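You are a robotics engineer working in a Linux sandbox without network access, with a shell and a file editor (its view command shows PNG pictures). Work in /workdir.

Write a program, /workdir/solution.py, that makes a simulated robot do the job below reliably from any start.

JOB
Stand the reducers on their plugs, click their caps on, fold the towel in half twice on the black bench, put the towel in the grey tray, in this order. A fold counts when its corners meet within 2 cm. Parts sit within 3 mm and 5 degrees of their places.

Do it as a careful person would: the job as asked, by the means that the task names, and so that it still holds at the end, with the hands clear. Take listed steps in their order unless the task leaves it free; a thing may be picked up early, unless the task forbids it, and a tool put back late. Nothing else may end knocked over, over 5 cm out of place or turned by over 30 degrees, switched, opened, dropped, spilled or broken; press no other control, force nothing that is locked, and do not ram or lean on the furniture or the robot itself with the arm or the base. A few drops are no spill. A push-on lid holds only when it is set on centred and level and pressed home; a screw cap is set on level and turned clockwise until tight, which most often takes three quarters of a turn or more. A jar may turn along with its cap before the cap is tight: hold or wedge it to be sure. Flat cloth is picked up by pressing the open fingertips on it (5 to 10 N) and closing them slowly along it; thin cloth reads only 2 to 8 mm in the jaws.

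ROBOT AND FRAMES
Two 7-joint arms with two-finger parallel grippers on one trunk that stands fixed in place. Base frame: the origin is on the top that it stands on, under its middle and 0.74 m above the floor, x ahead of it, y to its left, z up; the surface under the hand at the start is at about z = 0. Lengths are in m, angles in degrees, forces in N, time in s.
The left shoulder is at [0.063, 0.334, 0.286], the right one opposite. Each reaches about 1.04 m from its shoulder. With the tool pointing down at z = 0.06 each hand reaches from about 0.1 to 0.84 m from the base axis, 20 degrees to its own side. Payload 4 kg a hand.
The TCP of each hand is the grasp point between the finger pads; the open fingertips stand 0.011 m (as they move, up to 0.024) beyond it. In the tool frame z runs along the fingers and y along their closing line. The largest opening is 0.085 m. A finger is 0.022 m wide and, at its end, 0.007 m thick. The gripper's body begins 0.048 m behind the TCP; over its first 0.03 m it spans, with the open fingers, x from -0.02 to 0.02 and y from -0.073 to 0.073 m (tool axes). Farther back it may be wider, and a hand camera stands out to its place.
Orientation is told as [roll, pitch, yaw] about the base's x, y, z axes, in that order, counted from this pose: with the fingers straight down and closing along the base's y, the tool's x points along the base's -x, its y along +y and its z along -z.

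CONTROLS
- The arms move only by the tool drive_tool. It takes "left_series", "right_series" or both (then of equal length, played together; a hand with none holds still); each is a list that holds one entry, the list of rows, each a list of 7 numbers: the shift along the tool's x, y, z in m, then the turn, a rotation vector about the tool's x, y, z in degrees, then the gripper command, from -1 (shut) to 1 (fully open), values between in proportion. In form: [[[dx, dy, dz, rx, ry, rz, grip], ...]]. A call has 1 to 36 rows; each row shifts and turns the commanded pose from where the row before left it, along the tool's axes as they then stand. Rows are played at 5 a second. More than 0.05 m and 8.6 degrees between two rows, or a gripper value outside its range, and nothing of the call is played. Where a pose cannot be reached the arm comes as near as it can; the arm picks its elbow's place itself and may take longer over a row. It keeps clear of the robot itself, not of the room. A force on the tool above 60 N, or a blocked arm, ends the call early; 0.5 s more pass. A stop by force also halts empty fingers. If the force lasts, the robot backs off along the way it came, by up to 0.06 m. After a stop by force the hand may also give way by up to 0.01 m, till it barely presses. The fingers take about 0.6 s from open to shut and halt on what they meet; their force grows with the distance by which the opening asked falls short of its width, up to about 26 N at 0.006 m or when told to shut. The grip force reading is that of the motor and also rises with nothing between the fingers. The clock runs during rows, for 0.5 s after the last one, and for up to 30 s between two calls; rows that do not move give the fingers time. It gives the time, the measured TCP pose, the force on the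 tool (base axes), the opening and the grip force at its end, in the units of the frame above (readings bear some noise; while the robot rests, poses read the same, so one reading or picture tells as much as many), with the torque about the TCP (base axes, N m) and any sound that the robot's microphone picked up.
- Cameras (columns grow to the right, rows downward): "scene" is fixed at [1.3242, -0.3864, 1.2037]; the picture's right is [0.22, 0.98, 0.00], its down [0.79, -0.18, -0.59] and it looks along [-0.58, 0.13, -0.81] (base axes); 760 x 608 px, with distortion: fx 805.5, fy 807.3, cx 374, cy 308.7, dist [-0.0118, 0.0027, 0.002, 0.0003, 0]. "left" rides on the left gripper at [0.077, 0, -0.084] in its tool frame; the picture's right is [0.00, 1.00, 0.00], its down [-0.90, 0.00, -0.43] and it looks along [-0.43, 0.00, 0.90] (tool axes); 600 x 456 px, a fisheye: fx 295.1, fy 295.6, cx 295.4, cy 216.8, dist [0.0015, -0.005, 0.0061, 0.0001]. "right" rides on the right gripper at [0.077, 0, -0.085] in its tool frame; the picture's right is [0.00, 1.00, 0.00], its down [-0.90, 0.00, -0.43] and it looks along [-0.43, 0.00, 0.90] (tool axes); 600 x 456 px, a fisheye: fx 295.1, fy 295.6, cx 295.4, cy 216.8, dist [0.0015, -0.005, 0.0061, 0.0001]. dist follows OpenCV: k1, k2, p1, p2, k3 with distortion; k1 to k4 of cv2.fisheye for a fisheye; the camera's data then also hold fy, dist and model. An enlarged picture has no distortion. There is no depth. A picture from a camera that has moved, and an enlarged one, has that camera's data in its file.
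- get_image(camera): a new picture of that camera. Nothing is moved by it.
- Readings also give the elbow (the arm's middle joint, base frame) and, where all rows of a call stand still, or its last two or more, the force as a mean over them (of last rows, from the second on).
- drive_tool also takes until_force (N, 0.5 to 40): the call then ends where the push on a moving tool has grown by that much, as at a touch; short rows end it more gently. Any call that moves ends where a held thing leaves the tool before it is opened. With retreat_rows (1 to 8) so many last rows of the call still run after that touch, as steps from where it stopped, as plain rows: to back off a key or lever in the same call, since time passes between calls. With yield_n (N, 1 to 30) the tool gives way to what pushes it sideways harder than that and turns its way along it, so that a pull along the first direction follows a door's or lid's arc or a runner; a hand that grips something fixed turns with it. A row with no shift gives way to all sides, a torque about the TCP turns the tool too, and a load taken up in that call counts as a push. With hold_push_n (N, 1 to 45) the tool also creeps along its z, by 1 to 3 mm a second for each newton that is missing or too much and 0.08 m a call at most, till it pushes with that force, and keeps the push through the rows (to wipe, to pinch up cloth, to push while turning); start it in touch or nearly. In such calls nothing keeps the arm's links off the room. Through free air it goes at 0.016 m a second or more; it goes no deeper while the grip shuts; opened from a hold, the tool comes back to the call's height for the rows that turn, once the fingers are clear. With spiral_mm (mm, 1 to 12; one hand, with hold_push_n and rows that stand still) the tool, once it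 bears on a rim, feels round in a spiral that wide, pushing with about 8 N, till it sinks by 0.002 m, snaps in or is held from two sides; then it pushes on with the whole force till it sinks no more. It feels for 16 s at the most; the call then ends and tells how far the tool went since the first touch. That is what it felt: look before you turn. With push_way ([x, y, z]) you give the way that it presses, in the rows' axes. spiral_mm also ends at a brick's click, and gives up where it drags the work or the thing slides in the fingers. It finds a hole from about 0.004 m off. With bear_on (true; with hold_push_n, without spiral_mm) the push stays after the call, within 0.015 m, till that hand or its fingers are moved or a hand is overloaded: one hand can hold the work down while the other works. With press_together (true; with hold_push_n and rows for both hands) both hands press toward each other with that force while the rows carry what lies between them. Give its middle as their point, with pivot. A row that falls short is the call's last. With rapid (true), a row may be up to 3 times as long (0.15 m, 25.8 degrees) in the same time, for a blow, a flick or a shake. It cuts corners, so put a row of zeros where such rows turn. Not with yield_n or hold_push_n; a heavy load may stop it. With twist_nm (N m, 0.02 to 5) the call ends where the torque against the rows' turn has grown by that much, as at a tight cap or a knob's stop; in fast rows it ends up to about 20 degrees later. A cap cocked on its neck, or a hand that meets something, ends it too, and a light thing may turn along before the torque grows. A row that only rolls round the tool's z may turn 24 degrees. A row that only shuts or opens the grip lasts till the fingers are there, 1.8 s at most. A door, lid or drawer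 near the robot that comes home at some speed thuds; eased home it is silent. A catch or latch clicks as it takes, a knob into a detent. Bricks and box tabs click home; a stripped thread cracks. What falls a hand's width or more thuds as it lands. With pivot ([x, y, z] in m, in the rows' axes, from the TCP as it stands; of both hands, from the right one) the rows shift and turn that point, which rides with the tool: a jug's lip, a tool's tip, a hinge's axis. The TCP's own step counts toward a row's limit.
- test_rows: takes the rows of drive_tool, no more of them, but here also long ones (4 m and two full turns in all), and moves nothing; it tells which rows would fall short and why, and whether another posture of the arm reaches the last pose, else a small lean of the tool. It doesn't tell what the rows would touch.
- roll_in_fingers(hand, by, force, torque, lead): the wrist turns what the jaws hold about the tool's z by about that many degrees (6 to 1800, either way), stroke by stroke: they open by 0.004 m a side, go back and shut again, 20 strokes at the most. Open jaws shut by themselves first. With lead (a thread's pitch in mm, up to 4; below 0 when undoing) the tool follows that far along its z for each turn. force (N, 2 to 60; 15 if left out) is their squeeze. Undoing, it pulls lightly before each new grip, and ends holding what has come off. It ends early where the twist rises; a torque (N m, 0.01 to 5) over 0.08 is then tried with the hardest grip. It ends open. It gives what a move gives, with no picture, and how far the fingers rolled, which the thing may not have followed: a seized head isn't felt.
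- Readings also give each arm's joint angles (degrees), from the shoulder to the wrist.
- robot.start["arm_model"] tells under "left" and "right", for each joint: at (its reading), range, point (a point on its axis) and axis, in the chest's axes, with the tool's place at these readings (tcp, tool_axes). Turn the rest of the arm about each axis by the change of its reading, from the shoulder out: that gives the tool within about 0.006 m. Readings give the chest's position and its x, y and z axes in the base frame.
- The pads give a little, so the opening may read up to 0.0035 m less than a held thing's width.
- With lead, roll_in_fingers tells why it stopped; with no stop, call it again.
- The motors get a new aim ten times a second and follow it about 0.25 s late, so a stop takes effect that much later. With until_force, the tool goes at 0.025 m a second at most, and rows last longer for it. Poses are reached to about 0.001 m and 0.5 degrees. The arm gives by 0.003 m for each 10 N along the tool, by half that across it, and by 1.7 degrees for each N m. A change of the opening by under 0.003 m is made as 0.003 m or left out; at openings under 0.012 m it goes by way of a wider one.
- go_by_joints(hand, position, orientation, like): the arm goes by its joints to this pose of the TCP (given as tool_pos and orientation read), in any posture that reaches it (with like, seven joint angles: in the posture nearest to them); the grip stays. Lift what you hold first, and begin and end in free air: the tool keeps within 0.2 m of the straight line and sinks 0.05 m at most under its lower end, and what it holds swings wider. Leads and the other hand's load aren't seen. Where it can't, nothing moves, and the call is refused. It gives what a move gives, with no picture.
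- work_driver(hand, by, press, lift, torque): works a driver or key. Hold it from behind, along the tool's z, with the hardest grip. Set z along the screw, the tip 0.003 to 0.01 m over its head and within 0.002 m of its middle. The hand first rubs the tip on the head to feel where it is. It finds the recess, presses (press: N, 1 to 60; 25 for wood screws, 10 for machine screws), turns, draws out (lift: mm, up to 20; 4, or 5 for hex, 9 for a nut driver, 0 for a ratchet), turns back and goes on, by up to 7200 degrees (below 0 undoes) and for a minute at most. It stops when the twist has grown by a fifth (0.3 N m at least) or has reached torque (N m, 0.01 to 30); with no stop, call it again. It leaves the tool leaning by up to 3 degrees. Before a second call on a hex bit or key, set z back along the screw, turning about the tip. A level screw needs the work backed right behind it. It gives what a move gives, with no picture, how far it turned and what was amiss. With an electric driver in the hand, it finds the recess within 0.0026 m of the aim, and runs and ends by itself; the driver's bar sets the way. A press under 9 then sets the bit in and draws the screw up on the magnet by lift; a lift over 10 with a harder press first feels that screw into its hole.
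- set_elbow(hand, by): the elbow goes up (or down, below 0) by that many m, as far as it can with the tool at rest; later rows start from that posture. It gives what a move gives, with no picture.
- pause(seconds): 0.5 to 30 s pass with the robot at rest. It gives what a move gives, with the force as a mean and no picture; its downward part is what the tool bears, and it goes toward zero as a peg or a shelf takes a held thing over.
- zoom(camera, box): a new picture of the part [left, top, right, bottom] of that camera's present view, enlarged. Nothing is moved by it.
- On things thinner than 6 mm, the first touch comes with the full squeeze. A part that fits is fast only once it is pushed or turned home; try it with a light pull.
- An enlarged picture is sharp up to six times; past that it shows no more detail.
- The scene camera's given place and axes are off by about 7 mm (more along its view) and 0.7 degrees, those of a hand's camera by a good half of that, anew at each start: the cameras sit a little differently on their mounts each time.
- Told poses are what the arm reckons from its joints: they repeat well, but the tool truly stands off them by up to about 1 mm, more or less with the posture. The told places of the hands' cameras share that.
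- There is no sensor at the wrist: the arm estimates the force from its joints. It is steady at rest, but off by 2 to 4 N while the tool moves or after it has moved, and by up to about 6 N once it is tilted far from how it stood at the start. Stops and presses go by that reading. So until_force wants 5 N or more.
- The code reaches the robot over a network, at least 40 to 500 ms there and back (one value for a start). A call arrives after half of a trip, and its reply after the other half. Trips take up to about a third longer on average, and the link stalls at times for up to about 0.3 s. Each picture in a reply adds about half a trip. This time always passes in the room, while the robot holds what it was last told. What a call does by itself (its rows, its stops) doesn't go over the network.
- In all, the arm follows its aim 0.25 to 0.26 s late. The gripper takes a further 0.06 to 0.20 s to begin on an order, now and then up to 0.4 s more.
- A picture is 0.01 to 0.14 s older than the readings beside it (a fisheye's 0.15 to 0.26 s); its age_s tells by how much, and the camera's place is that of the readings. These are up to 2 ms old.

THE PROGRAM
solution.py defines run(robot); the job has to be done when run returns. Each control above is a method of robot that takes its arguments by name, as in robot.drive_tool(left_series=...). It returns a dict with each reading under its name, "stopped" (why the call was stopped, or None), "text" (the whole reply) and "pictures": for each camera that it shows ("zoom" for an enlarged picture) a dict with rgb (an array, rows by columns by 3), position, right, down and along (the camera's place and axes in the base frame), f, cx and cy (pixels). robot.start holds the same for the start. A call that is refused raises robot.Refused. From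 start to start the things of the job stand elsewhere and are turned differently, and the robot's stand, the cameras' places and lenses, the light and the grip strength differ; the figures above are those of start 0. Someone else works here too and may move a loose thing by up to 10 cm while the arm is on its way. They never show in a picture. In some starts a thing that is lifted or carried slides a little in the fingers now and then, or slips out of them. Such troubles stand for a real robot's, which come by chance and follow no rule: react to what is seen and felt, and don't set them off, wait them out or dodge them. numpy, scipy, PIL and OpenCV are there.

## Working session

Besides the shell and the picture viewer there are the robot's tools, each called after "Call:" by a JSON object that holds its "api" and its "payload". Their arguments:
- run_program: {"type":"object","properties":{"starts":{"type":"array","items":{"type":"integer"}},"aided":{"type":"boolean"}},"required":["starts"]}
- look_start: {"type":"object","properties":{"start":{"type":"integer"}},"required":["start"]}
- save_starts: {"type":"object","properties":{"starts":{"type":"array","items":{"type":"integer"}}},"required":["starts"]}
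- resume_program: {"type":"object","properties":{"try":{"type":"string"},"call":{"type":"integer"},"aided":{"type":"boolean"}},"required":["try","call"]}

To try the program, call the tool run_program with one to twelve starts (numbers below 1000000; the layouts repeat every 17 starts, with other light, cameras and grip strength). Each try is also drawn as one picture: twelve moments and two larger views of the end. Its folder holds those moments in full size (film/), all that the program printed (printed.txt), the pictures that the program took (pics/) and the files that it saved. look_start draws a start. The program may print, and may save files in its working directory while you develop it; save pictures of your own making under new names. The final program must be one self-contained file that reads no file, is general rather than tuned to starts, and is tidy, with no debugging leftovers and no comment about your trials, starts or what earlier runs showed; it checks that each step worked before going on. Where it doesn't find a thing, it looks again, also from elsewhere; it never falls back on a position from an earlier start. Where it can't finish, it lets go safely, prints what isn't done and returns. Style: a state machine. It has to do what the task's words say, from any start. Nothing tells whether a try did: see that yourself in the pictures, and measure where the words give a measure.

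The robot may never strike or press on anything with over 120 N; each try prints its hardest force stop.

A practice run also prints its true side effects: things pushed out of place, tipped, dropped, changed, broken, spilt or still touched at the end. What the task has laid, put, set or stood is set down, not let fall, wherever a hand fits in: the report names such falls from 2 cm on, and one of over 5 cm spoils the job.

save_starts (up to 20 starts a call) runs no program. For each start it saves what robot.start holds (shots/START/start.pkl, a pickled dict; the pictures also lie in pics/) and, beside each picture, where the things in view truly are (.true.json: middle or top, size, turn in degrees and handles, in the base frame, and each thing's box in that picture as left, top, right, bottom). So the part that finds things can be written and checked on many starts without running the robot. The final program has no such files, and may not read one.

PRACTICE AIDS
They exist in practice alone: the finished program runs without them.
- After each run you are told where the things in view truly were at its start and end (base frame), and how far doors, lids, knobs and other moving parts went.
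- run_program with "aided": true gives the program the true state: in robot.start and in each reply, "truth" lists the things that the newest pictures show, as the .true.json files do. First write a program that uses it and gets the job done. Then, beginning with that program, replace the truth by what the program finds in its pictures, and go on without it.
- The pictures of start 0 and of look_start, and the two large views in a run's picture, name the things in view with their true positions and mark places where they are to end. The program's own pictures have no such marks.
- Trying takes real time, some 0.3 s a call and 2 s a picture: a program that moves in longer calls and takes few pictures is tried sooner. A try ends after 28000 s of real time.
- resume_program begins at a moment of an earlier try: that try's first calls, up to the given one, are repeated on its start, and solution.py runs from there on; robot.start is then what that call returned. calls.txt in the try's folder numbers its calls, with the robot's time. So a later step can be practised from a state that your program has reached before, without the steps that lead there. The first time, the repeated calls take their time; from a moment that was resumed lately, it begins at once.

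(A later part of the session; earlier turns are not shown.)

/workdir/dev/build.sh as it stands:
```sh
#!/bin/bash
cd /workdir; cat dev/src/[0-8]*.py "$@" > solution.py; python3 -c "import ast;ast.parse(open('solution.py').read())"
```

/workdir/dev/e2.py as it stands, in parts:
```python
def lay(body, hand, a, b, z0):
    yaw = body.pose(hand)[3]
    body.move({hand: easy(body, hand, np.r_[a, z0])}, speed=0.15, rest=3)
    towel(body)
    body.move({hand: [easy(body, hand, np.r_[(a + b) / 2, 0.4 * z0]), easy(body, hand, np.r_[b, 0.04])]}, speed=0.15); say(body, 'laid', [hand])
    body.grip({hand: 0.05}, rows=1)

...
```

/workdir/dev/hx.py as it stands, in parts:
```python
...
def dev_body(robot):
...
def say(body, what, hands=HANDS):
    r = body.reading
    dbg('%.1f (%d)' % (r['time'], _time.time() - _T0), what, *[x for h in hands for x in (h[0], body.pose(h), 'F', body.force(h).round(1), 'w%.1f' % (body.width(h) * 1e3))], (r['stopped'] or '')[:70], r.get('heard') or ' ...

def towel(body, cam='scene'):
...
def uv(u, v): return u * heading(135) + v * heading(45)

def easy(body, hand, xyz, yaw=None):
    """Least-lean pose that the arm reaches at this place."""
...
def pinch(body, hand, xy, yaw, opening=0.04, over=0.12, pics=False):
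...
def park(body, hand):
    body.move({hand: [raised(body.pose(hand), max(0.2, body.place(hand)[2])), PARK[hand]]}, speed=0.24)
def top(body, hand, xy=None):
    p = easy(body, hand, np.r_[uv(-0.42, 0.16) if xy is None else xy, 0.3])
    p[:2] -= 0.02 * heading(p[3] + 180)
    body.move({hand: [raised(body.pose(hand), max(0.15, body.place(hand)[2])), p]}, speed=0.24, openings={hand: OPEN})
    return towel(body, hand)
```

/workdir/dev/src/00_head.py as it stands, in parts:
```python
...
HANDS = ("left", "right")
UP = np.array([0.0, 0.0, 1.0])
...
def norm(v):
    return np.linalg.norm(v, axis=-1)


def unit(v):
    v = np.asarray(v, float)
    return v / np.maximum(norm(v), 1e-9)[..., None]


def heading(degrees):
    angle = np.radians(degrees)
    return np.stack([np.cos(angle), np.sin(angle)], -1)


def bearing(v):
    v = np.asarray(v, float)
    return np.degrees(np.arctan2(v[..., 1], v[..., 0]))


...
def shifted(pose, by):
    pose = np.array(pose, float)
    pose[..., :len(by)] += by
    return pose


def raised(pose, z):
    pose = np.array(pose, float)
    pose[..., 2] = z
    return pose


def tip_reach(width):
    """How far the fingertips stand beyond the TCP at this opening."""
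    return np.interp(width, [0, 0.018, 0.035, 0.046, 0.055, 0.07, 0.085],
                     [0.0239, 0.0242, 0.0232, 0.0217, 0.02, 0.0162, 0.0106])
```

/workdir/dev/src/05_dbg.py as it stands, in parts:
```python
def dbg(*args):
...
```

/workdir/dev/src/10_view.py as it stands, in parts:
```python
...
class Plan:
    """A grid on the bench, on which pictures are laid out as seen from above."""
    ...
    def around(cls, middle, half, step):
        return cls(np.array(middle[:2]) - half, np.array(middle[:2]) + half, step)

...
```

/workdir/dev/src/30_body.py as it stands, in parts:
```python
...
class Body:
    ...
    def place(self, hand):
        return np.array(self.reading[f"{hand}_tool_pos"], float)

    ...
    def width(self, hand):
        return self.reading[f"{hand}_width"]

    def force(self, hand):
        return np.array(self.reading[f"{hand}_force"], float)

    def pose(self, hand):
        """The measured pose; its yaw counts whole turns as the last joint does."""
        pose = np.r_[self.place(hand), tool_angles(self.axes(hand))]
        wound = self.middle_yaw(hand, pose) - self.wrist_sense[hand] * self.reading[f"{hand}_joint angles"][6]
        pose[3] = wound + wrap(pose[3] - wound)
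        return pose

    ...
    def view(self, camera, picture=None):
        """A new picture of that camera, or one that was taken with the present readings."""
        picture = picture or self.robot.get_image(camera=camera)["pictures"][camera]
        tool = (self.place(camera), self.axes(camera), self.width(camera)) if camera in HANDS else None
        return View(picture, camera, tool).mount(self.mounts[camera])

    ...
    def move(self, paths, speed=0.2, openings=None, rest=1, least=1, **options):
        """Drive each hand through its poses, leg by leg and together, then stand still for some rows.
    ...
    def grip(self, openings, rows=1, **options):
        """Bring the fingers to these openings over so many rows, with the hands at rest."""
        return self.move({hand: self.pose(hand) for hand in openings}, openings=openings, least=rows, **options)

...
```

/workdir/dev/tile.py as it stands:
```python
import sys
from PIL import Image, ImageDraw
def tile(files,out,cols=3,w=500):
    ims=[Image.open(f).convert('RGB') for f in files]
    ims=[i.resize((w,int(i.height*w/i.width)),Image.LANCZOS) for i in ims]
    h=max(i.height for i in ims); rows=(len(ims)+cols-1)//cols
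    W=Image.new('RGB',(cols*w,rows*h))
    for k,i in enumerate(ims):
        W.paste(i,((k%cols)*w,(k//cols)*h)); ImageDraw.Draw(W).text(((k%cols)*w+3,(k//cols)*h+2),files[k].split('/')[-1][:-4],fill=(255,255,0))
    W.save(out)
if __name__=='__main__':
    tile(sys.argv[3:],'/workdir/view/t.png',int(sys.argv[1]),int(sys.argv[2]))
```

View /workdir/view/t.png

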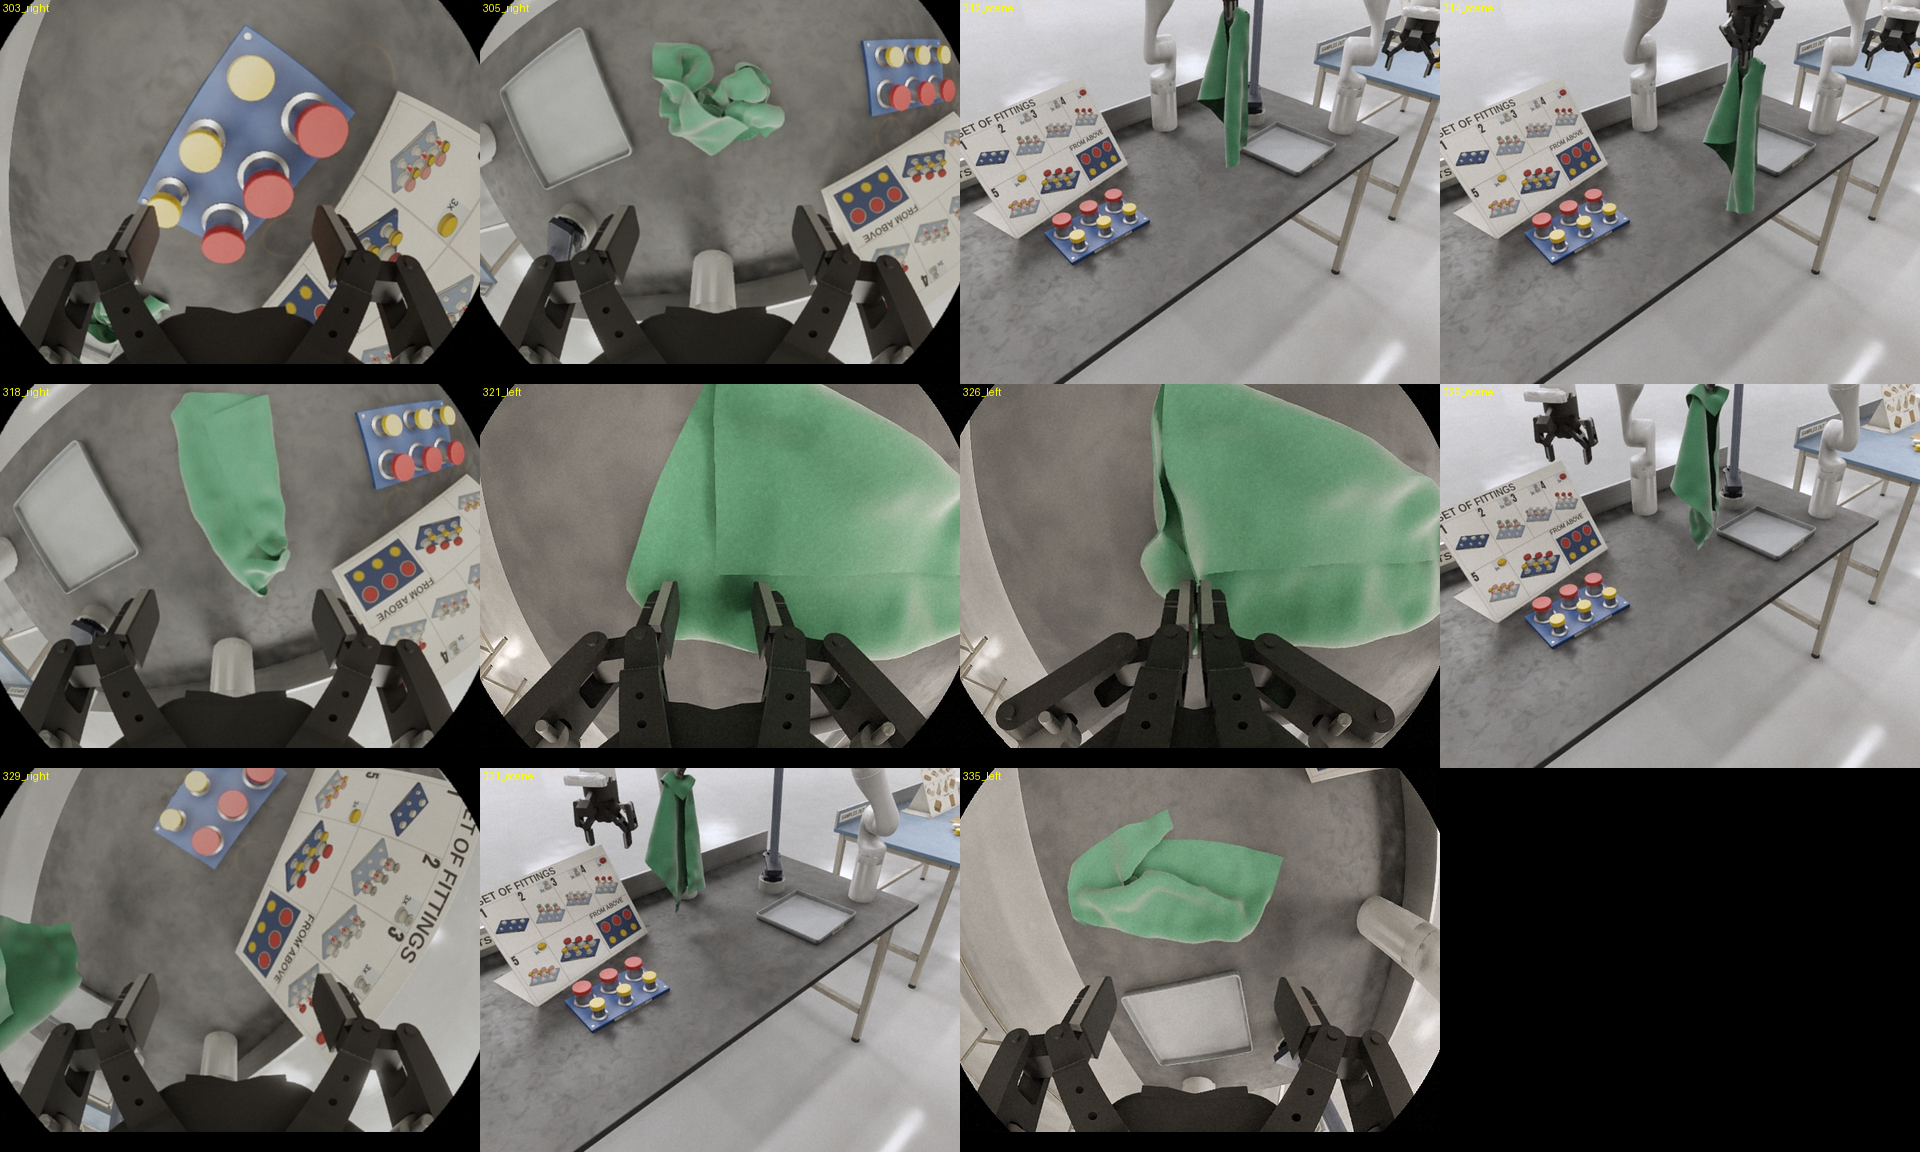

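```bash
cd /workdir; tail -2 runs/010_start1/calls.txt; cat > dev/e3.py <<'E'

def corner_dir(body, hand, xy):
    """inward bisector of the silhouette at a corner"""
    v = body.view(hand); pl = Plan.around(xy, 0.04, 0.001)
    g = pl.lay(v, 0.002, v.colours['green'])[0] > 0.1
    g &= norm(pl.places - xy) < 0.035
    return unit(pl.places[g].mean(0) - xy)

def run(robot):
    body = dev_body(robot)
    c = towel(body)
    d0, d3 = corner_dir(body, 'left', c[0, :2]), corner_dir(body, 'left', c[3, :2])
    dbg(bearing(d0), bearing(d3))
    park(body, 'left')
    pinch(body, 'right', c[3, :2] + 0.012 * d3, bearing(d3) + 90, pics=True)
    c = towel(body)
    pinch(body, 'left', c[0, :2] + 0.012 * d0, bearing(d0) + 90, pics=True)
    yl, yr = body.pose('left')[3], body.pose('right')[3]
    def both(mid, ang, z, gap, **k):
        d = heading(ang)
        body.move({'left': easy(body, 'left', np.r_[mid + d * gap / 2, z], yl), 'right': easy(body, 'right', np.r_[mid - d * gap / 2, z], yr)}, **k)
        say(body, 'both')
    both(uv(-0.42, 0.15), 30, 0.2, 0.24, speed=0.15)
    both(uv(-0.42, 0.15), 80, 0.33, 0.28, speed=0.15); towel(body)
    for gap in (0.31, 0.33, 0.345, 0.36):
        both(uv(-0.44, 0.28), 135, 0.33, gap, speed=0.1, rest=2); towel(body)
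        if norm(body.force('left') - body.force('right')) > 6: break
    both(uv(-0.44, 0.32), 135, 0.29, gap, speed=0.1)
    both(uv(-0.44, 0.2), 135, 0.12, gap, speed=0.1)
    both(uv(-0.44, 0.02), 135, 0.033, gap, speed=0.1); towel(body)
    body.grip({h: 0.04 for h in HANDS}, rows=2)
    body.move({h: raised(body.pose(h), 0.15) for h in HANDS})
    park(body, 'left'); top(body, 'right')
E
dev/build.sh dev/hx.py dev/e3.py
cat > dev/last.sh <<'E'
#!/bin/bash
# usage: last.sh FROM COLS WIDTH
cd /workdir; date; R=${RUN:-$(ls -d runs/* | tail -1)}; cat $R/dbg.txt $R/printed.txt | cut -c1-330; python3 dev/tile.py ${2:-4} ${3:-480} $(ls $R/pics/*.png | awk -F/ -v n=$1 '{split($4,a,"_"); if (a[1]+0>n) print}')
E
chmod +x dev/last.sh
```

```text
292 431.1 s drive_tool
293 431.2 s get_image
```

Call:
{"api": "resume_program", "payload": {"try": "010_start1", "call": 293, "aided": true}}

```text
start 1: the program ran to its end; ended at 485 s after 37 calls; force stops 0; side effects: none; picture: runs/011_start1/film.png
truly, at the start (base frame, m): large reducer middle [0.919, -0.383, 0.023], turned 167.0 degrees; large reducer middle [0.763, -0.408, 0.023], turned -86.0 degrees; large reducer middle [0.711, -0.279, 0.023], turned 152.0 degrees; small reducer middle [0.845, -0.304, 0.02], turned -171.0 degrees; small reducer middle [0.821, -0.53, 0.02], turned 50.0 degrees; small reducer middle [0.766, -0.215, 0.02], turned -1.0 degrees; red dust cap middle [0.618, -0.243, 0.006], turned 142.0 degrees; red dust cap middle [0.638, -0.123, 0.006], turned -48.0 degrees; red dust cap middle [0.502, -0.314, 0.006], turned -46.0 degrees; yellow dust cap middle [0.463, -0.251, 0.006], turned -55.0 degrees; yellow dust cap middle [0.492, -0.057, 0.006], turned 88.0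 degrees; yellow dust cap middle [0.571, -0.158, 0.006], turned 57.0 degrees; towel middle [0.381, -0.154, 0.027], its own corners [[0.456, -0.217, 0.001], [0.369, -0.261, 0.001], [0.374, -0.218, 0.033], [0.412, -0.032, 0.001]], 22% lying open; black bench top [0.376, -0.26, 0.0], turned 135.0 degrees; towel tray top [0.229, 0.1, 0.004], turned 139.0 degrees; fittings leaflet middle [0.471, -0.613, 0.133], turned 149.0 degrees
truly, at the end (base frame, m): large reducer middle [0.682, -0.521, 0.035], turned 127.0 degrees; large reducer middle [0.629, -0.467, 0.035], turned -85.0 degrees; large reducer middle [0.576, -0.414, 0.035], turned 139.0 degrees; small reducer middle [0.68, -0.416, 0.032], turned -173.0 degrees; small reducer middle [0.733, -0.469, 0.032], turned 76.0 degrees; small reducer middle [0.626, -0.363, 0.032], turned 2.0 degrees; red dust cap middle [0.629, -0.467, 0.054], turned 147.0 degrees; red dust cap middle [0.682, -0.521, 0.054], turned -58.0 degrees; red dust cap middle [0.576, -0.414, 0.054], turned -14.0 degrees; yellow dust cap middle [0.626, -0.363, 0.049], turned -54.0 degrees; yellow dust cap middle [0.733, -0.469, 0.049], turned 90.0 degrees; yellow dust cap middle [0.68, -0.417, 0.05], turned 70.0 degrees; towel middle [0.308, -0.079, 0.014], its own corners [[0.191, -0.197, 0.018], [0.374, -0.017, 0.003], [0.392, -0.187, 0.001], [0.424, -0.15, 0.009]], 34% lying open; black bench top [0.376, -0.26, 0.0], turned 135.0 degrees; towel tray top [0.229, 0.1, 0.004], turned 139.0 degrees; grey tray middle [0.229, 0.1, 0.013], turned 139.0 degrees
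```

```bash
cd /workdir; dev/last.sh 336
```

```text
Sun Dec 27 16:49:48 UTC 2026
  towel [[0.501 -0.238 0.001] [0.517 -0.031 0.001] [0.387 -0.187 0.001] [0.304 -0.282 0.007]] sides [0.208 0.203 0.126 0.202] diag [0.125 0.329] {'centre': [0.437, -0.124, 0.012], 'top_z': 0.046, 'lies_open': 0.5}
93.4 62.2
  towel [[0.501 -0.238 0.001] [0.517 -0.031 0.001] [0.387 -0.187 0.001] [0.304 -0.282 0.007]] sides [0.208 0.203 0.126 0.202] diag [0.125 0.329] {'centre': [0.437, -0.124, 0.012], 'top_z': 0.046, 'lies_open': 0.5}
440.6 (103) pressed r [0.313 -0.273 0.030 152.3 -10.2 0.000] F [-0.800 1.5 3.2] w40.8  
443.4 (106) shut r [0.313 -0.272 0.027 152.3 -10.0 -0.000] F [0.000 0.800 8.9] w0.0  
444.5 (107) lifted r [0.312 -0.272 0.049 152.3 -10.1 -0.000] F [-1.1 -0.700 0.700] w0.0  
  towel [[0.501 -0.238 0.001] [0.517 -0.031 0.001] [0.387 -0.186 0.001] [0.306 -0.278 0.006]] sides [0.208 0.202 0.123 0.199] diag [0.125 0.325] {'centre': [0.437, -0.123, 0.012], 'top_z': 0.046, 'lies_open': 0.5}
  towel [[0.501 -0.238 0.001] [0.517 -0.031 0.001] [0.387 -0.186 0.001] [0.306 -0.278 0.006]] sides [0.208 0.202 0.123 0.199] diag [0.125 0.325] {'centre': [0.437, -0.123, 0.012], 'top_z': 0.046, 'lies_open': 0.5}
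  towel [[0.499 -0.238 0.001] [0.517 -0.031 0.001] [0.387 -0.186 0.001] [0.306 -0.278 0.006]] sides [0.208 0.202 0.123 0.197] diag [0.123 0.325] {'centre': [0.437, -0.123, 0.012], 'top_z': 0.046, 'lies_open': 0.5}
451.2 (115) pressed l [0.498 -0.226 0.025 183.5 4.7 0.100] F [0.500 0.500 0.800] w39.5  
454.0 (120) shut l [0.500 -0.226 0.026 183.6 5.1 -0.000] F [0.200 1.7 7.3] w1.5  
455.1 (122) lifted l [0.498 -0.226 0.046 183.6 5.0 0.199] F [0.500 1.0 -0.800] w1.5  
  towel [[0.498 -0.226 0.029] [0.516 -0.031 0.001] [0.387 -0.186 0.001] [0.306 -0.278 0.007]] sides [0.198 0.202 0.123 0.200] diag [0.121 0.324] {'centre': [0.436, -0.128, 0.012], 'top_z': 0.044, 'lies_open': 0.5}
457.5 (126) both l [0.508 -0.130 0.200 183.7 0.200 -0.300] F [0.800 0.300 -1.3] w1.5 r [0.299 -0.251 0.200 152.0 0.300 0.100] F [-0.200 1.5 0.300] w0.0  
459.5 (130) both l [0.428 -0.053 0.331 183.2 -0.100 0.100] F [0.000 -0.900 -1.0] w1.5 r [0.379 -0.329 0.329 152.6 -0.400 -0.000] F [-0.500 1.3 2.7] w0.0  
  towel [[0.427 -0.053 0.314] [0.432 -0.116 0.038] [0.387 -0.184 0.001] [0.414 -0.206 0.003]] sides [0.283 0.090 0.035 0.347] diag [0.342 0.098] {'centre': [0.388, -0.077, 0.092], 'top_z': 0.316, 'lies_open': 0.23}
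463.4 (136) both l [0.400 -0.004 0.330 183.8 -0.100 0.100] F [0.400 -0.100 0.800] w1.5 r [0.619 -0.224 0.330 152.1 0.200 0.100] F [-1.9 1.3 0.700] w0.0  
  towel [[0.398 -0.004 0.313] [0.385 -0.083 0.041] [0.387 -0.182 0.001] [0.424 -0.163 0.001]] sides [0.284 0.107 0.042 0.351] diag [0.359 0.098] {'centre': [0.373, -0.051, 0.091], 'top_z': 0.314, 'lies_open': 0.22}
464.8 (139) both l [0.392 0.003 0.330 183.7 -0.100 0.100] F [-1.1 1.7 0.900] w1.5 r [0.626 -0.230 0.330 152.1 -0.100 -0.100] F [-0.700 2.8 1.1] w0.0  
  towel [[0.391 0.003 0.314] [0.372 -0.075 0.042] [0.388 -0.182 0.001] [0.425 -0.157 0.002]] sides [0.284 0.116 0.045 0.352] diag [0.364 0.106] {'centre': [0.37, -0.047, 0.091], 'top_z': 0.315, 'lies_open': 0.22}
466.1 (142) both l [0.387 0.009 0.330 183.7 -0.100 0.100] F [-0.800 -0.400 0.100] w1.5 r [0.631 -0.235 0.331 152.6 0.200 0.100] F [-1.0 1.3 2.3] w0.0  
  towel [[0.386 0.009 0.313] [0.372 -0.070 0.041] [0.388 -0.179 0.001] [0.426 -0.150 0.002]] sides [0.284 0.117 0.048 0.352] diag [0.364 0.104] {'centre': [0.367, -0.041, 0.09], 'top_z': 0.314, 'lies_open': 0.24}
467.4 (144) both l [0.382 0.015 0.330 183.3 -0.100 -0.400] F [0.200 0.800 0.300] w1.5 r [0.636 -0.241 0.329 152.2 -0.200 -0.200] F [-1.1 0.900 0.300] w0.0  
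  towel [[0.380 0.014 0.314] [0.363 -0.064 0.042] [0.390 -0.174 0.001] [0.427 -0.142 0.003]] sides [0.283 0.120 0.049 0.351] diag [0.365 0.108] {'centre': [0.363, -0.037, 0.091], 'top_z': 0.315, 'lies_open': 0.23}
468.9 (148) both l [0.410 0.043 0.290 183.7 0.300 0.200] F [0.100 0.100 -0.700] w1.5 r [0.664 -0.212 0.290 152.1 0.000 0.000] F [0.500 0.700 2.0] w0.0  
471.9 (153) both l [0.325 -0.043 0.120 183.7 0.000 -0.100] F [0.200 0.100 0.300] w1.5 r [0.581 -0.296 0.120 152.6 0.000 0.000] F [-0.300 2.2 2.3] w0.0  
474.9 (159) both l [0.198 -0.169 0.033 183.7 -0.200 0.000] F [-0.400 -0.100 1.9] w1.5 r [0.453 -0.424 0.032 152.2 -0.000 0.100] F [-0.500 0.400 0.900] w0.0  
  towel [[0.196 -0.170 0.017] [0.374 -0.017 0.003] [0.392 -0.187 0.001] [0.423 -0.150 0.009]] sides [0.235 0.171 0.049 0.228] diag [0.197 0.142] {'centre': [0.307, -0.08, 0.015], 'top_z': 0.063, 'lies_open': 0.33}
  towel [[0.191 -0.197 0.018] [0.374 -0.017 0.003] [0.392 -0.187 0.001] [0.424 -0.150 0.009]] sides [0.257 0.171 0.050 0.238] diag [0.202 0.142] {'centre': [0.308, -0.079, 0.014], 'top_z': 0.06, 'lies_open': 0.34}
```

View /workdir/view/t.png

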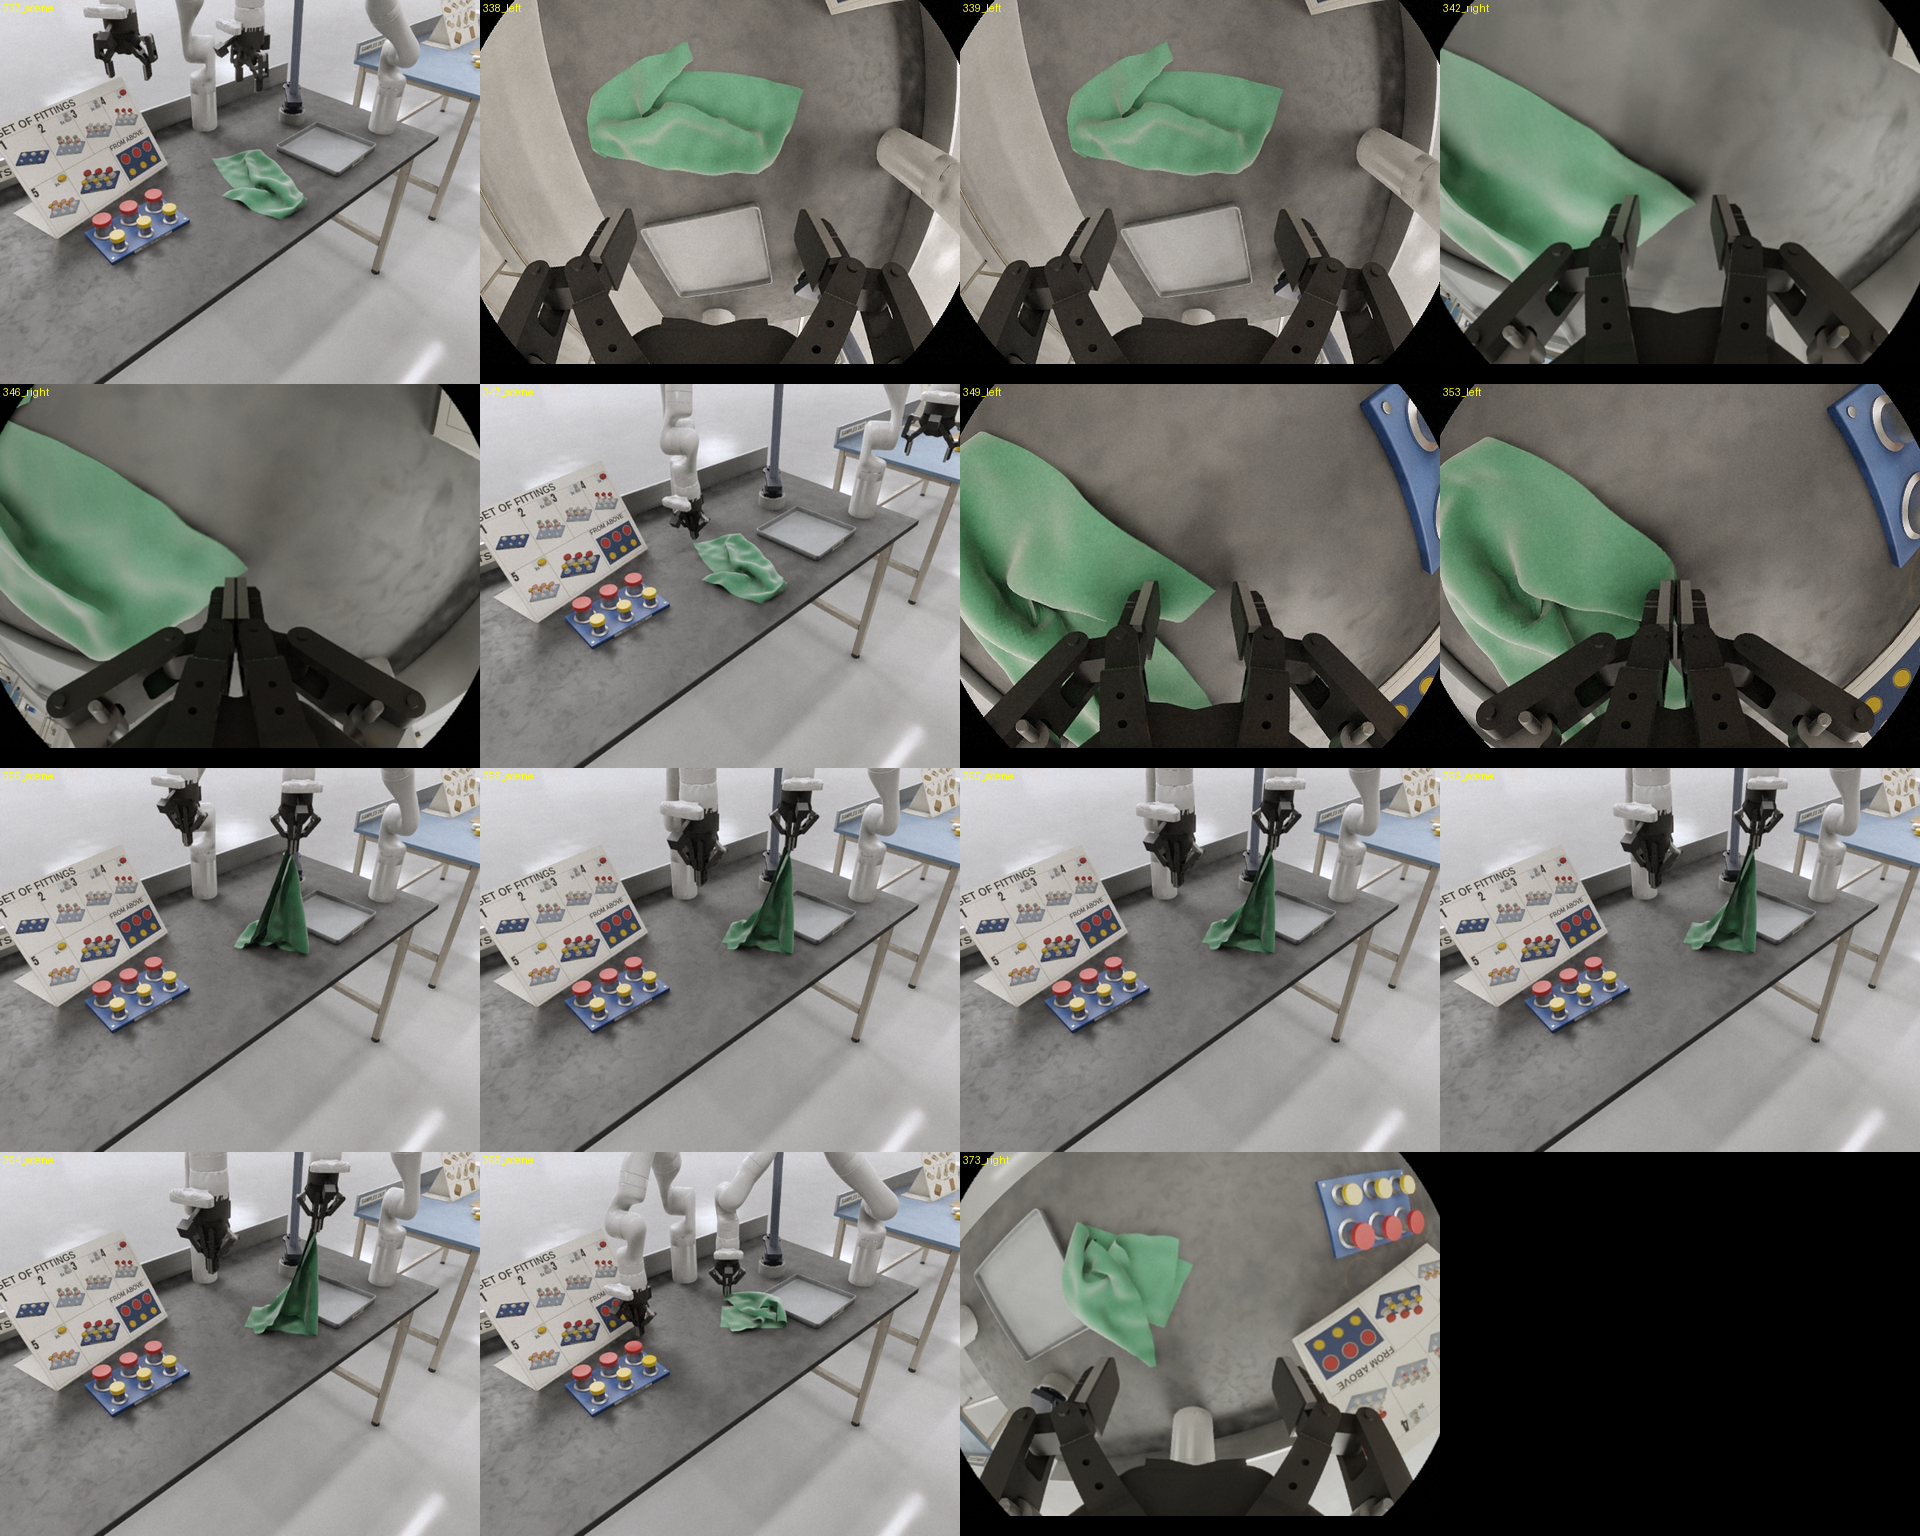

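```bash
cd /workdir; cat > dev/e3.py <<'E'

def run(robot):
    body = dev_body(robot)
    park(body, 'left')
    for hand, k, b in (('right', 3, 62), ('left', 0, 93)):
        for inset, opening in ((0.02, 0.05), (0.028, 0.05), (0.035, 0.06)) if k == 3 else ((0.012, 0.04), (0.02, 0.05), (0.03, 0.05)):
            c = towel(body)
            pinch(body, hand, c[k, :2] + inset * heading(b), b + 90)
            if body.width(hand) > 0.0008: break
    towel(body, 'right')
    yl, yr = body.pose('left')[3], body.pose('right')[3]
    def both(mid, ang, z, gap, **k):
        d = heading(ang)
        body.move({'left': easy(body, 'left', np.r_[mid + d * gap / 2, z], yl), 'right': easy(body, 'right', np.r_[mid - d * gap / 2, z], yr)}, **k)
        say(body, 'both')
    both(uv(-0.42, 0.15), 30, 0.2, 0.24, speed=0.15)
    both(uv(-0.42, 0.15), 80, 0.33, 0.28, speed=0.15); towel(body)
    for gap in (0.32, 0.345, 0.36, 0.375):
        both(uv(-0.44, 0.28), 135, 0.35, gap, speed=0.1, rest=2); towel(body)
        if norm(body.force('left') - body.force('right')) > 6: break
    gap -= 0.01
    both(uv(-0.44, 0.34), 135, 0.31, gap, speed=0.1)
    both(uv(-0.44, 0.24), 135, 0.14, gap, speed=0.1)
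    both(uv(-0.44, 0.04), 135, 0.033, gap, speed=0.1); towel(body)
    body.grip({h: 0.04 for h in HANDS}, rows=2)
    body.move({h: raised(body.pose(h), 0.15) for h in HANDS})
    park(body, 'left'); top(body, 'right')
E
dev/build.sh dev/hx.py dev/e3.py
```

```text
(no output)
```

Call:
{"api": "resume_program", "payload": {"try": "010_start1", "call": 293, "aided": true}}

```text
start 1: the program ran to its end; ended at 494 s after 31 calls; force stops 0; side effects: none; picture: runs/012_start1/film.png
truly, at the start (base frame, m): large reducer middle [0.919, -0.383, 0.023], turned 167.0 degrees; large reducer middle [0.763, -0.408, 0.023], turned -86.0 degrees; large reducer middle [0.711, -0.279, 0.023], turned 152.0 degrees; small reducer middle [0.845, -0.304, 0.02], turned -171.0 degrees; small reducer middle [0.821, -0.53, 0.02], turned 50.0 degrees; small reducer middle [0.766, -0.215, 0.02], turned -1.0 degrees; red dust cap middle [0.618, -0.243, 0.006], turned 142.0 degrees; red dust cap middle [0.638, -0.123, 0.006], turned -48.0 degrees; red dust cap middle [0.502, -0.314, 0.006], turned -46.0 degrees; yellow dust cap middle [0.463, -0.251, 0.006], turned -55.0 degrees; yellow dust cap middle [0.492, -0.057, 0.006], turned 88.0 degrees; yellow dust cap middle [0.571, -0.158, 0.006], turned 57.0 degrees; towel middle [0.381, -0.154, 0.027], its own corners [[0.456, -0.217, 0.001], [0.369, -0.261, 0.001], [0.374, -0.218, 0.033], [0.412, -0.032, 0.001]], 22% lying open; black bench top [0.376, -0.26, 0.0], turned 135.0 degrees; towel tray top [0.229, 0.1, 0.004], turned 139.0 degrees; fittings leaflet middle [0.471, -0.613, 0.133], turned 149.0 degrees
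truly, at the end (base frame, m): large reducer middle [0.682, -0.521, 0.035], turned 127.0 degrees; large reducer middle [0.629, -0.467, 0.035], turned -85.0 degrees; large reducer middle [0.576, -0.414, 0.035], turned 139.0 degrees; small reducer middle [0.68, -0.416, 0.032], turned -173.0 degrees; small reducer middle [0.733, -0.469, 0.032], turned 76.0 degrees; small reducer middle [0.626, -0.363, 0.032], turned 2.0 degrees; red dust cap middle [0.629, -0.467, 0.054], turned 147.0 degrees; red dust cap middle [0.682, -0.521, 0.054], turned -58.0 degrees; red dust cap middle [0.576, -0.414, 0.054], turned -14.0 degrees; yellow dust cap middle [0.626, -0.363, 0.049], turned -54.0 degrees; yellow dust cap middle [0.733, -0.469, 0.049], turned 90.0 degrees; yellow dust cap middle [0.68, -0.417, 0.05], turned 70.0 degrees; towel middle [0.432, -0.21, 0.004], its own corners [[0.203, -0.21, 0.013], [0.379, 0.023, 0.005], [0.634, -0.25, 0.001], [0.483, -0.419, 0.012]], 87% lying open; black bench top [0.376, -0.26, 0.0], turned 135.0 degrees; towel tray top [0.229, 0.1, 0.004], turned 139.0 degrees; grey tray middle [0.229, 0.1, 0.013], turned 139.0 degrees
```

```bash
cd /workdir; dev/last.sh 340 4 400
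```

```text
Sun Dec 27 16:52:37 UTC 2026
  towel [[0.501 -0.238 0.001] [0.517 -0.031 0.001] [0.387 -0.187 0.001] [0.304 -0.282 0.007]] sides [0.208 0.203 0.126 0.202] diag [0.125 0.329] {'centre': [0.437, -0.124, 0.012], 'top_z': 0.046, 'lies_open': 0.5}
440.1 (7) pressed r [0.315 -0.266 0.028 152.1 -5.1 0.100] F [-1.3 0.300 1.3] w40.8  
447.1 (16) shut r [0.316 -0.265 0.026 152.2 -4.7 0.299] F [1.5 -0.300 7.2] w0.0  
448.3 (18) lifted r [0.316 -0.265 0.050 152.2 -4.9 0.200] F [0.400 0.700 1.2] w0.0  
  towel [[0.497 -0.241 0.005] [0.517 -0.031 0.001] [0.386 -0.187 0.001] [0.302 -0.283 0.006]] sides [0.211 0.204 0.128 0.199] diag [0.124 0.331] {'centre': [0.435, -0.126, 0.012], 'top_z': 0.047, 'lies_open': 0.51}
451.4 (21) pressed r [0.317 -0.259 0.029 151.7 -5.0 -0.000] F [0.700 0.800 2.3] w40.0  
454.0 (25) shut r [0.317 -0.260 0.026 151.7 -4.9 0.100] F [-0.700 1.6 7.1] w2.0  
455.1 (29) lifted r [0.317 -0.260 0.050 151.7 -5.1 -0.000] F [1.0 0.700 1.1] w1.5  
  towel [[0.498 -0.249 0.005] [0.516 -0.031 0.001] [0.385 -0.188 0.001] [0.314 -0.285 0.001]] sides [0.219 0.204 0.120 0.188] diag [0.128 0.325] {'centre': [0.433, -0.131, 0.012], 'top_z': 0.047, 'lies_open': 0.51}
462.0 (49) pressed l [0.496 -0.236 0.025 182.9 5.0 0.100] F [-1.3 0.200 3.8] w40.0  
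465.3 (55) shut l [0.497 -0.237 0.026 183.0 5.1 0.000] F [-2.0 1.9 8.3] w1.5  
466.5 (57) lifted l [0.496 -0.236 0.045 183.0 4.8 0.299] F [-1.2 0.500 -2.1] w1.5  
  towel [[0.491 -0.236 0.020] [0.516 -0.031 0.001] [0.385 -0.188 0.001] [0.314 -0.286 0.001]] sides [0.207 0.204 0.121 0.185] diag [0.118 0.325] {'centre': [0.432, -0.137, 0.012], 'top_z': 0.043, 'lies_open': 0.52}
468.8 (64) both l [0.507 -0.131 0.201 183.1 0.000 0.100] F [0.800 0.400 -0.700] w1.5 r [0.299 -0.251 0.200 151.7 -0.000 0.100] F [1.1 1.1 0.600] w1.5  
470.8 (69) both l [0.427 -0.053 0.330 183.1 0.000 0.100] F [0.300 0.700 -0.700] w1.5 r [0.378 -0.329 0.330 151.6 0.000 0.100] F [-0.400 0.100 1.1] w1.5  
  towel [[0.420 -0.054 0.304] [0.449 -0.041 0.033] [0.346 -0.375 0.035] [0.381 -0.364 0.292]] sides [0.273 0.350 0.260 0.313] diag [0.425 0.420] {'centre': [0.399, -0.197, 0.169], 'top_z': 0.318, 'lies_open': 0.16}
474.7 (76) both l [0.401 -0.002 0.350 183.3 0.800 -1.1] F [8.8 -8.5 -0.800] w2.0 r [0.618 -0.217 0.348 152.7 -1.1 -0.000] F [-10.2 9.7 0.200] w2.0  
  towel [[0.395 -0.004 0.325] [0.439 0.011 0.056] [0.587 -0.274 0.052] [0.626 -0.248 0.301]] sides [0.273 0.321 0.253 0.337] diag [0.429 0.403] {'centre': [0.512, -0.115, 0.194], 'top_z': 0.337, 'lies_open': 0.08}
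476.5 (80) both l [0.442 0.038 0.311 183.0 0.400 -0.300] F [12.0 -11.6 0.800] w2.5 r [0.661 -0.178 0.310 152.1 -0.300 -0.000] F [-13.3 11.4 0.300] w2.0  
479.2 (85) both l [0.371 -0.031 0.142 183.3 0.400 -0.300] F [13.8 -12.0 -0.200] w2.7 r [0.590 -0.252 0.138 151.6 -0.400 -0.100] F [-14.1 13.8 2.6] w2.0  
482.4 (92) both l [0.228 -0.170 0.035 183.3 -0.100 -0.400] F [14.7 -12.3 0.300] w3.2 r [0.447 -0.395 0.032 151.4 -0.200 -0.000] F [-12.9 13.8 2.2] w2.5  
  towel [[0.222 -0.172 0.010] [0.386 0.038 0.005] [0.622 -0.254 0.001] [0.481 -0.378 0.001]] sides [0.266 0.375 0.188 0.331] diag [0.408 0.427] {'centre': [0.423, -0.199, 0.005], 'top_z': 0.032, 'lies_open': 0.8}
  towel [[0.203 -0.210 0.013] [0.379 0.023 0.005] [0.634 -0.250 0.001] [0.483 -0.419 0.012]] sides [0.292 0.374 0.227 0.349] diag [0.433 0.454] {'centre': [0.432, -0.21, 0.004], 'top_z': 0.036, 'lies_open': 0.87}
```

View /workdir/view/t.png

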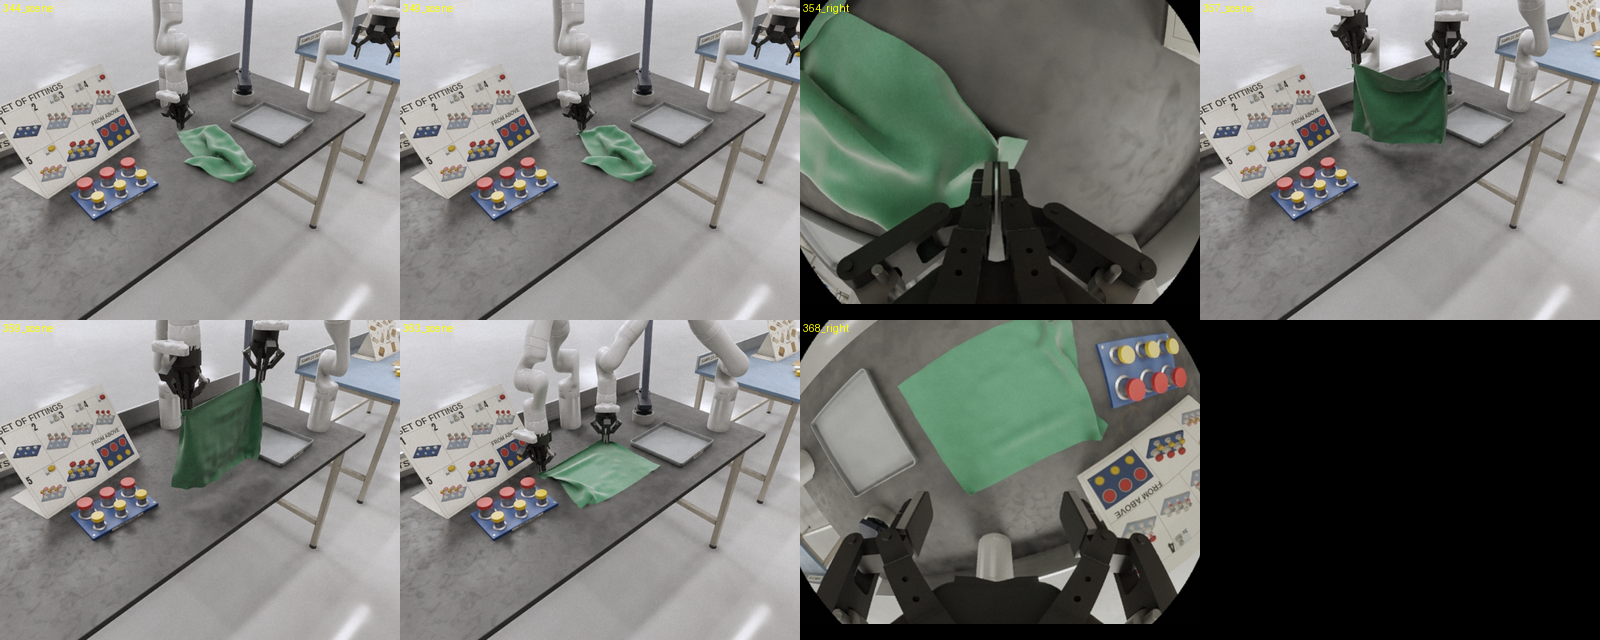

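```bash
cd /workdir; tail -1 runs/012_start1/calls.txt; cat > dev/e4.py <<'E'

def corners(body):
    r = body.robot.get_image(camera='scene')
    return np.array([x for x in r['truth'] if x['name'] == 'towel'][0]['own_corners'])

def run(robot):
    body = dev_body(robot)
    K = {'left': 1, 'right': 2}
    first = True
    tests = [(0.012, 0.04, 0, 8, 5), (0.012, 0.04, 0, 8, 10), (0.012, 0.06, 0, 8, 7), (0.02, 0.06, 0, 8, 7), (0.008, 0.03, 0, 8, 5), (0.02, 0.03, 0, 8, 5),
             (0.02, 0.04, 90, 8, 5), (0.015, 0.06, 90, 8, 7), (0.02, 0.04, 45, 8, 5), (0.02, 0.06, 45, 8, 7), (0.012, 0.04, 0, 3, 5), (0.012, 0.04, 0, 14, 5)]
    for inset, opening, turn, force, rows in tests:
        c = corners(body)
        P, B = {}, {}
        for h, k in K.items():
            b = bearing(unit(c[k - 1, :2] - c[k, :2]) + unit(c[(k + 1) % 4, :2] - c[k, :2]))
            xy = c[k, :2] + inset * heading(b)
            P[h] = easy(body, h, np.r_[xy, tip_reach(opening) + 0.002], b + 90 + turn); B[h] = b
        if first:
            body.move({h: raised(P[h], 0.2) for h in K}); first = False
        body.move({h: [raised(P[h], 0.05), P[h]] for h in K}, openings={h: opening for h in K})
        t0 = body.reading['time']
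        body.grip({h: 0.0 for h in K}, rows=rows, hold_push_n=force)
        z = [body.place(h)[2] for h in K]; f = [body.force(h)[2] for h in K]; dt = body.reading['time'] - t0
        body.move({h: raised(P[h], 0.055) for h in K})
        c2 = corners(body)
        for i, (h, k) in enumerate(K.items()):
            d = c2[k] - body.place(h) + 0.0239 * UP
            dbg(h[0], [inset * 1e3, opening * 1e3, turn, force, rows], 'z0', c[k, 2] * 1e3, 'zs', z[i] * 1e3, 'F', f[i], 'dt', dt, 'w', body.width(h) * 1e3, 'corner', np.array([d[:2] @ heading(B[h]), d[:2] @ heading(B[h] + 90), d[2]]) * 1e3)
        body.move({h: shifted(raised(P[h], 0.03), -0.008 * heading(B[h])) for h in K})
        body.grip({h: 0.03 for h in K})
        body.move({h: raised(body.pose(h), 0.06) for h in K})
    towel(body, 'left'); towel(body, 'right')
E
dev/build.sh dev/hx.py dev/e4.py
```

```text
324 493.4 s get_image
```

Call:
{"api": "resume_program", "payload": {"try": "012_start1", "call": 324, "aided": true}}

```text
start 1: the program ran to its end; ended at 663 s after 99 calls; force stops 0; side effects: none; picture: runs/013_start1/film.png
truly, at the start (base frame, m): large reducer middle [0.919, -0.383, 0.023], turned 167.0 degrees; large reducer middle [0.763, -0.408, 0.023], turned -86.0 degrees; large reducer middle [0.711, -0.279, 0.023], turned 152.0 degrees; small reducer middle [0.845, -0.304, 0.02], turned -171.0 degrees; small reducer middle [0.821, -0.53, 0.02], turned 50.0 degrees; small reducer middle [0.766, -0.215, 0.02], turned -1.0 degrees; red dust cap middle [0.618, -0.243, 0.006], turned 142.0 degrees; red dust cap middle [0.638, -0.123, 0.006], turned -48.0 degrees; red dust cap middle [0.502, -0.314, 0.006], turned -46.0 degrees; yellow dust cap middle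 [0.463, -0.251, 0.006], turned -55.0 degrees; yellow dust cap middle [0.492, -0.057, 0.006], turned 88.0 degrees; yellow dust cap middle [0.571, -0.158, 0.006], turned 57.0 degrees; towel middle [0.381, -0.154, 0.027], its own corners [[0.456, -0.217, 0.001], [0.369, -0.261, 0.001], [0.374, -0.218, 0.033], [0.412, -0.032, 0.001]], 22% lying open; black bench top [0.376, -0.26, 0.0], turned 135.0 degrees; towel tray top [0.229, 0.1, 0.004], turned 139.0 degrees; fittings leaflet middle [0.471, -0.613, 0.133], turned 149.0 degrees
truly, at the end (base frame, m): large reducer middle [0.682, -0.521, 0.035], turned 127.0 degrees; large reducer middle [0.629, -0.467, 0.035], turned -85.0 degrees; large reducer middle [0.576, -0.414, 0.035], turned 139.0 degrees; small reducer middle [0.68, -0.416, 0.032], turned -173.0 degrees; small reducer middle [0.733, -0.469, 0.032], turned 76.0 degrees; small reducer middle [0.626, -0.363, 0.032], turned 2.0 degrees; red dust cap middle [0.629, -0.467, 0.054], turned 147.0 degrees; red dust cap middle [0.682, -0.521, 0.054], turned -58.0 degrees; red dust cap middle [0.576, -0.414, 0.054], turned -14.0 degrees; yellow dust cap middle [0.626, -0.363, 0.049], turned -54.0 degrees; yellow dust cap middle [0.733, -0.469, 0.049], turned 90.0 degrees; yellow dust cap middle [0.68, -0.417, 0.05], turned 70.0 degrees; towel middle [0.523, -0.022, -0.003], its own corners [[0.296, -0.04, 0.011], [0.435, 0.197, 0.001], [0.698, -0.056, -0.079], [0.613, -0.245, 0.001]], 84% lying open; black bench top [0.376, -0.26, 0.0], turned 135.0 degrees; towel tray top [0.229, 0.1, 0.004], turned 139.0 degrees; grey tray middle [0.229, 0.1, 0.013], turned 139.0 degrees
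```

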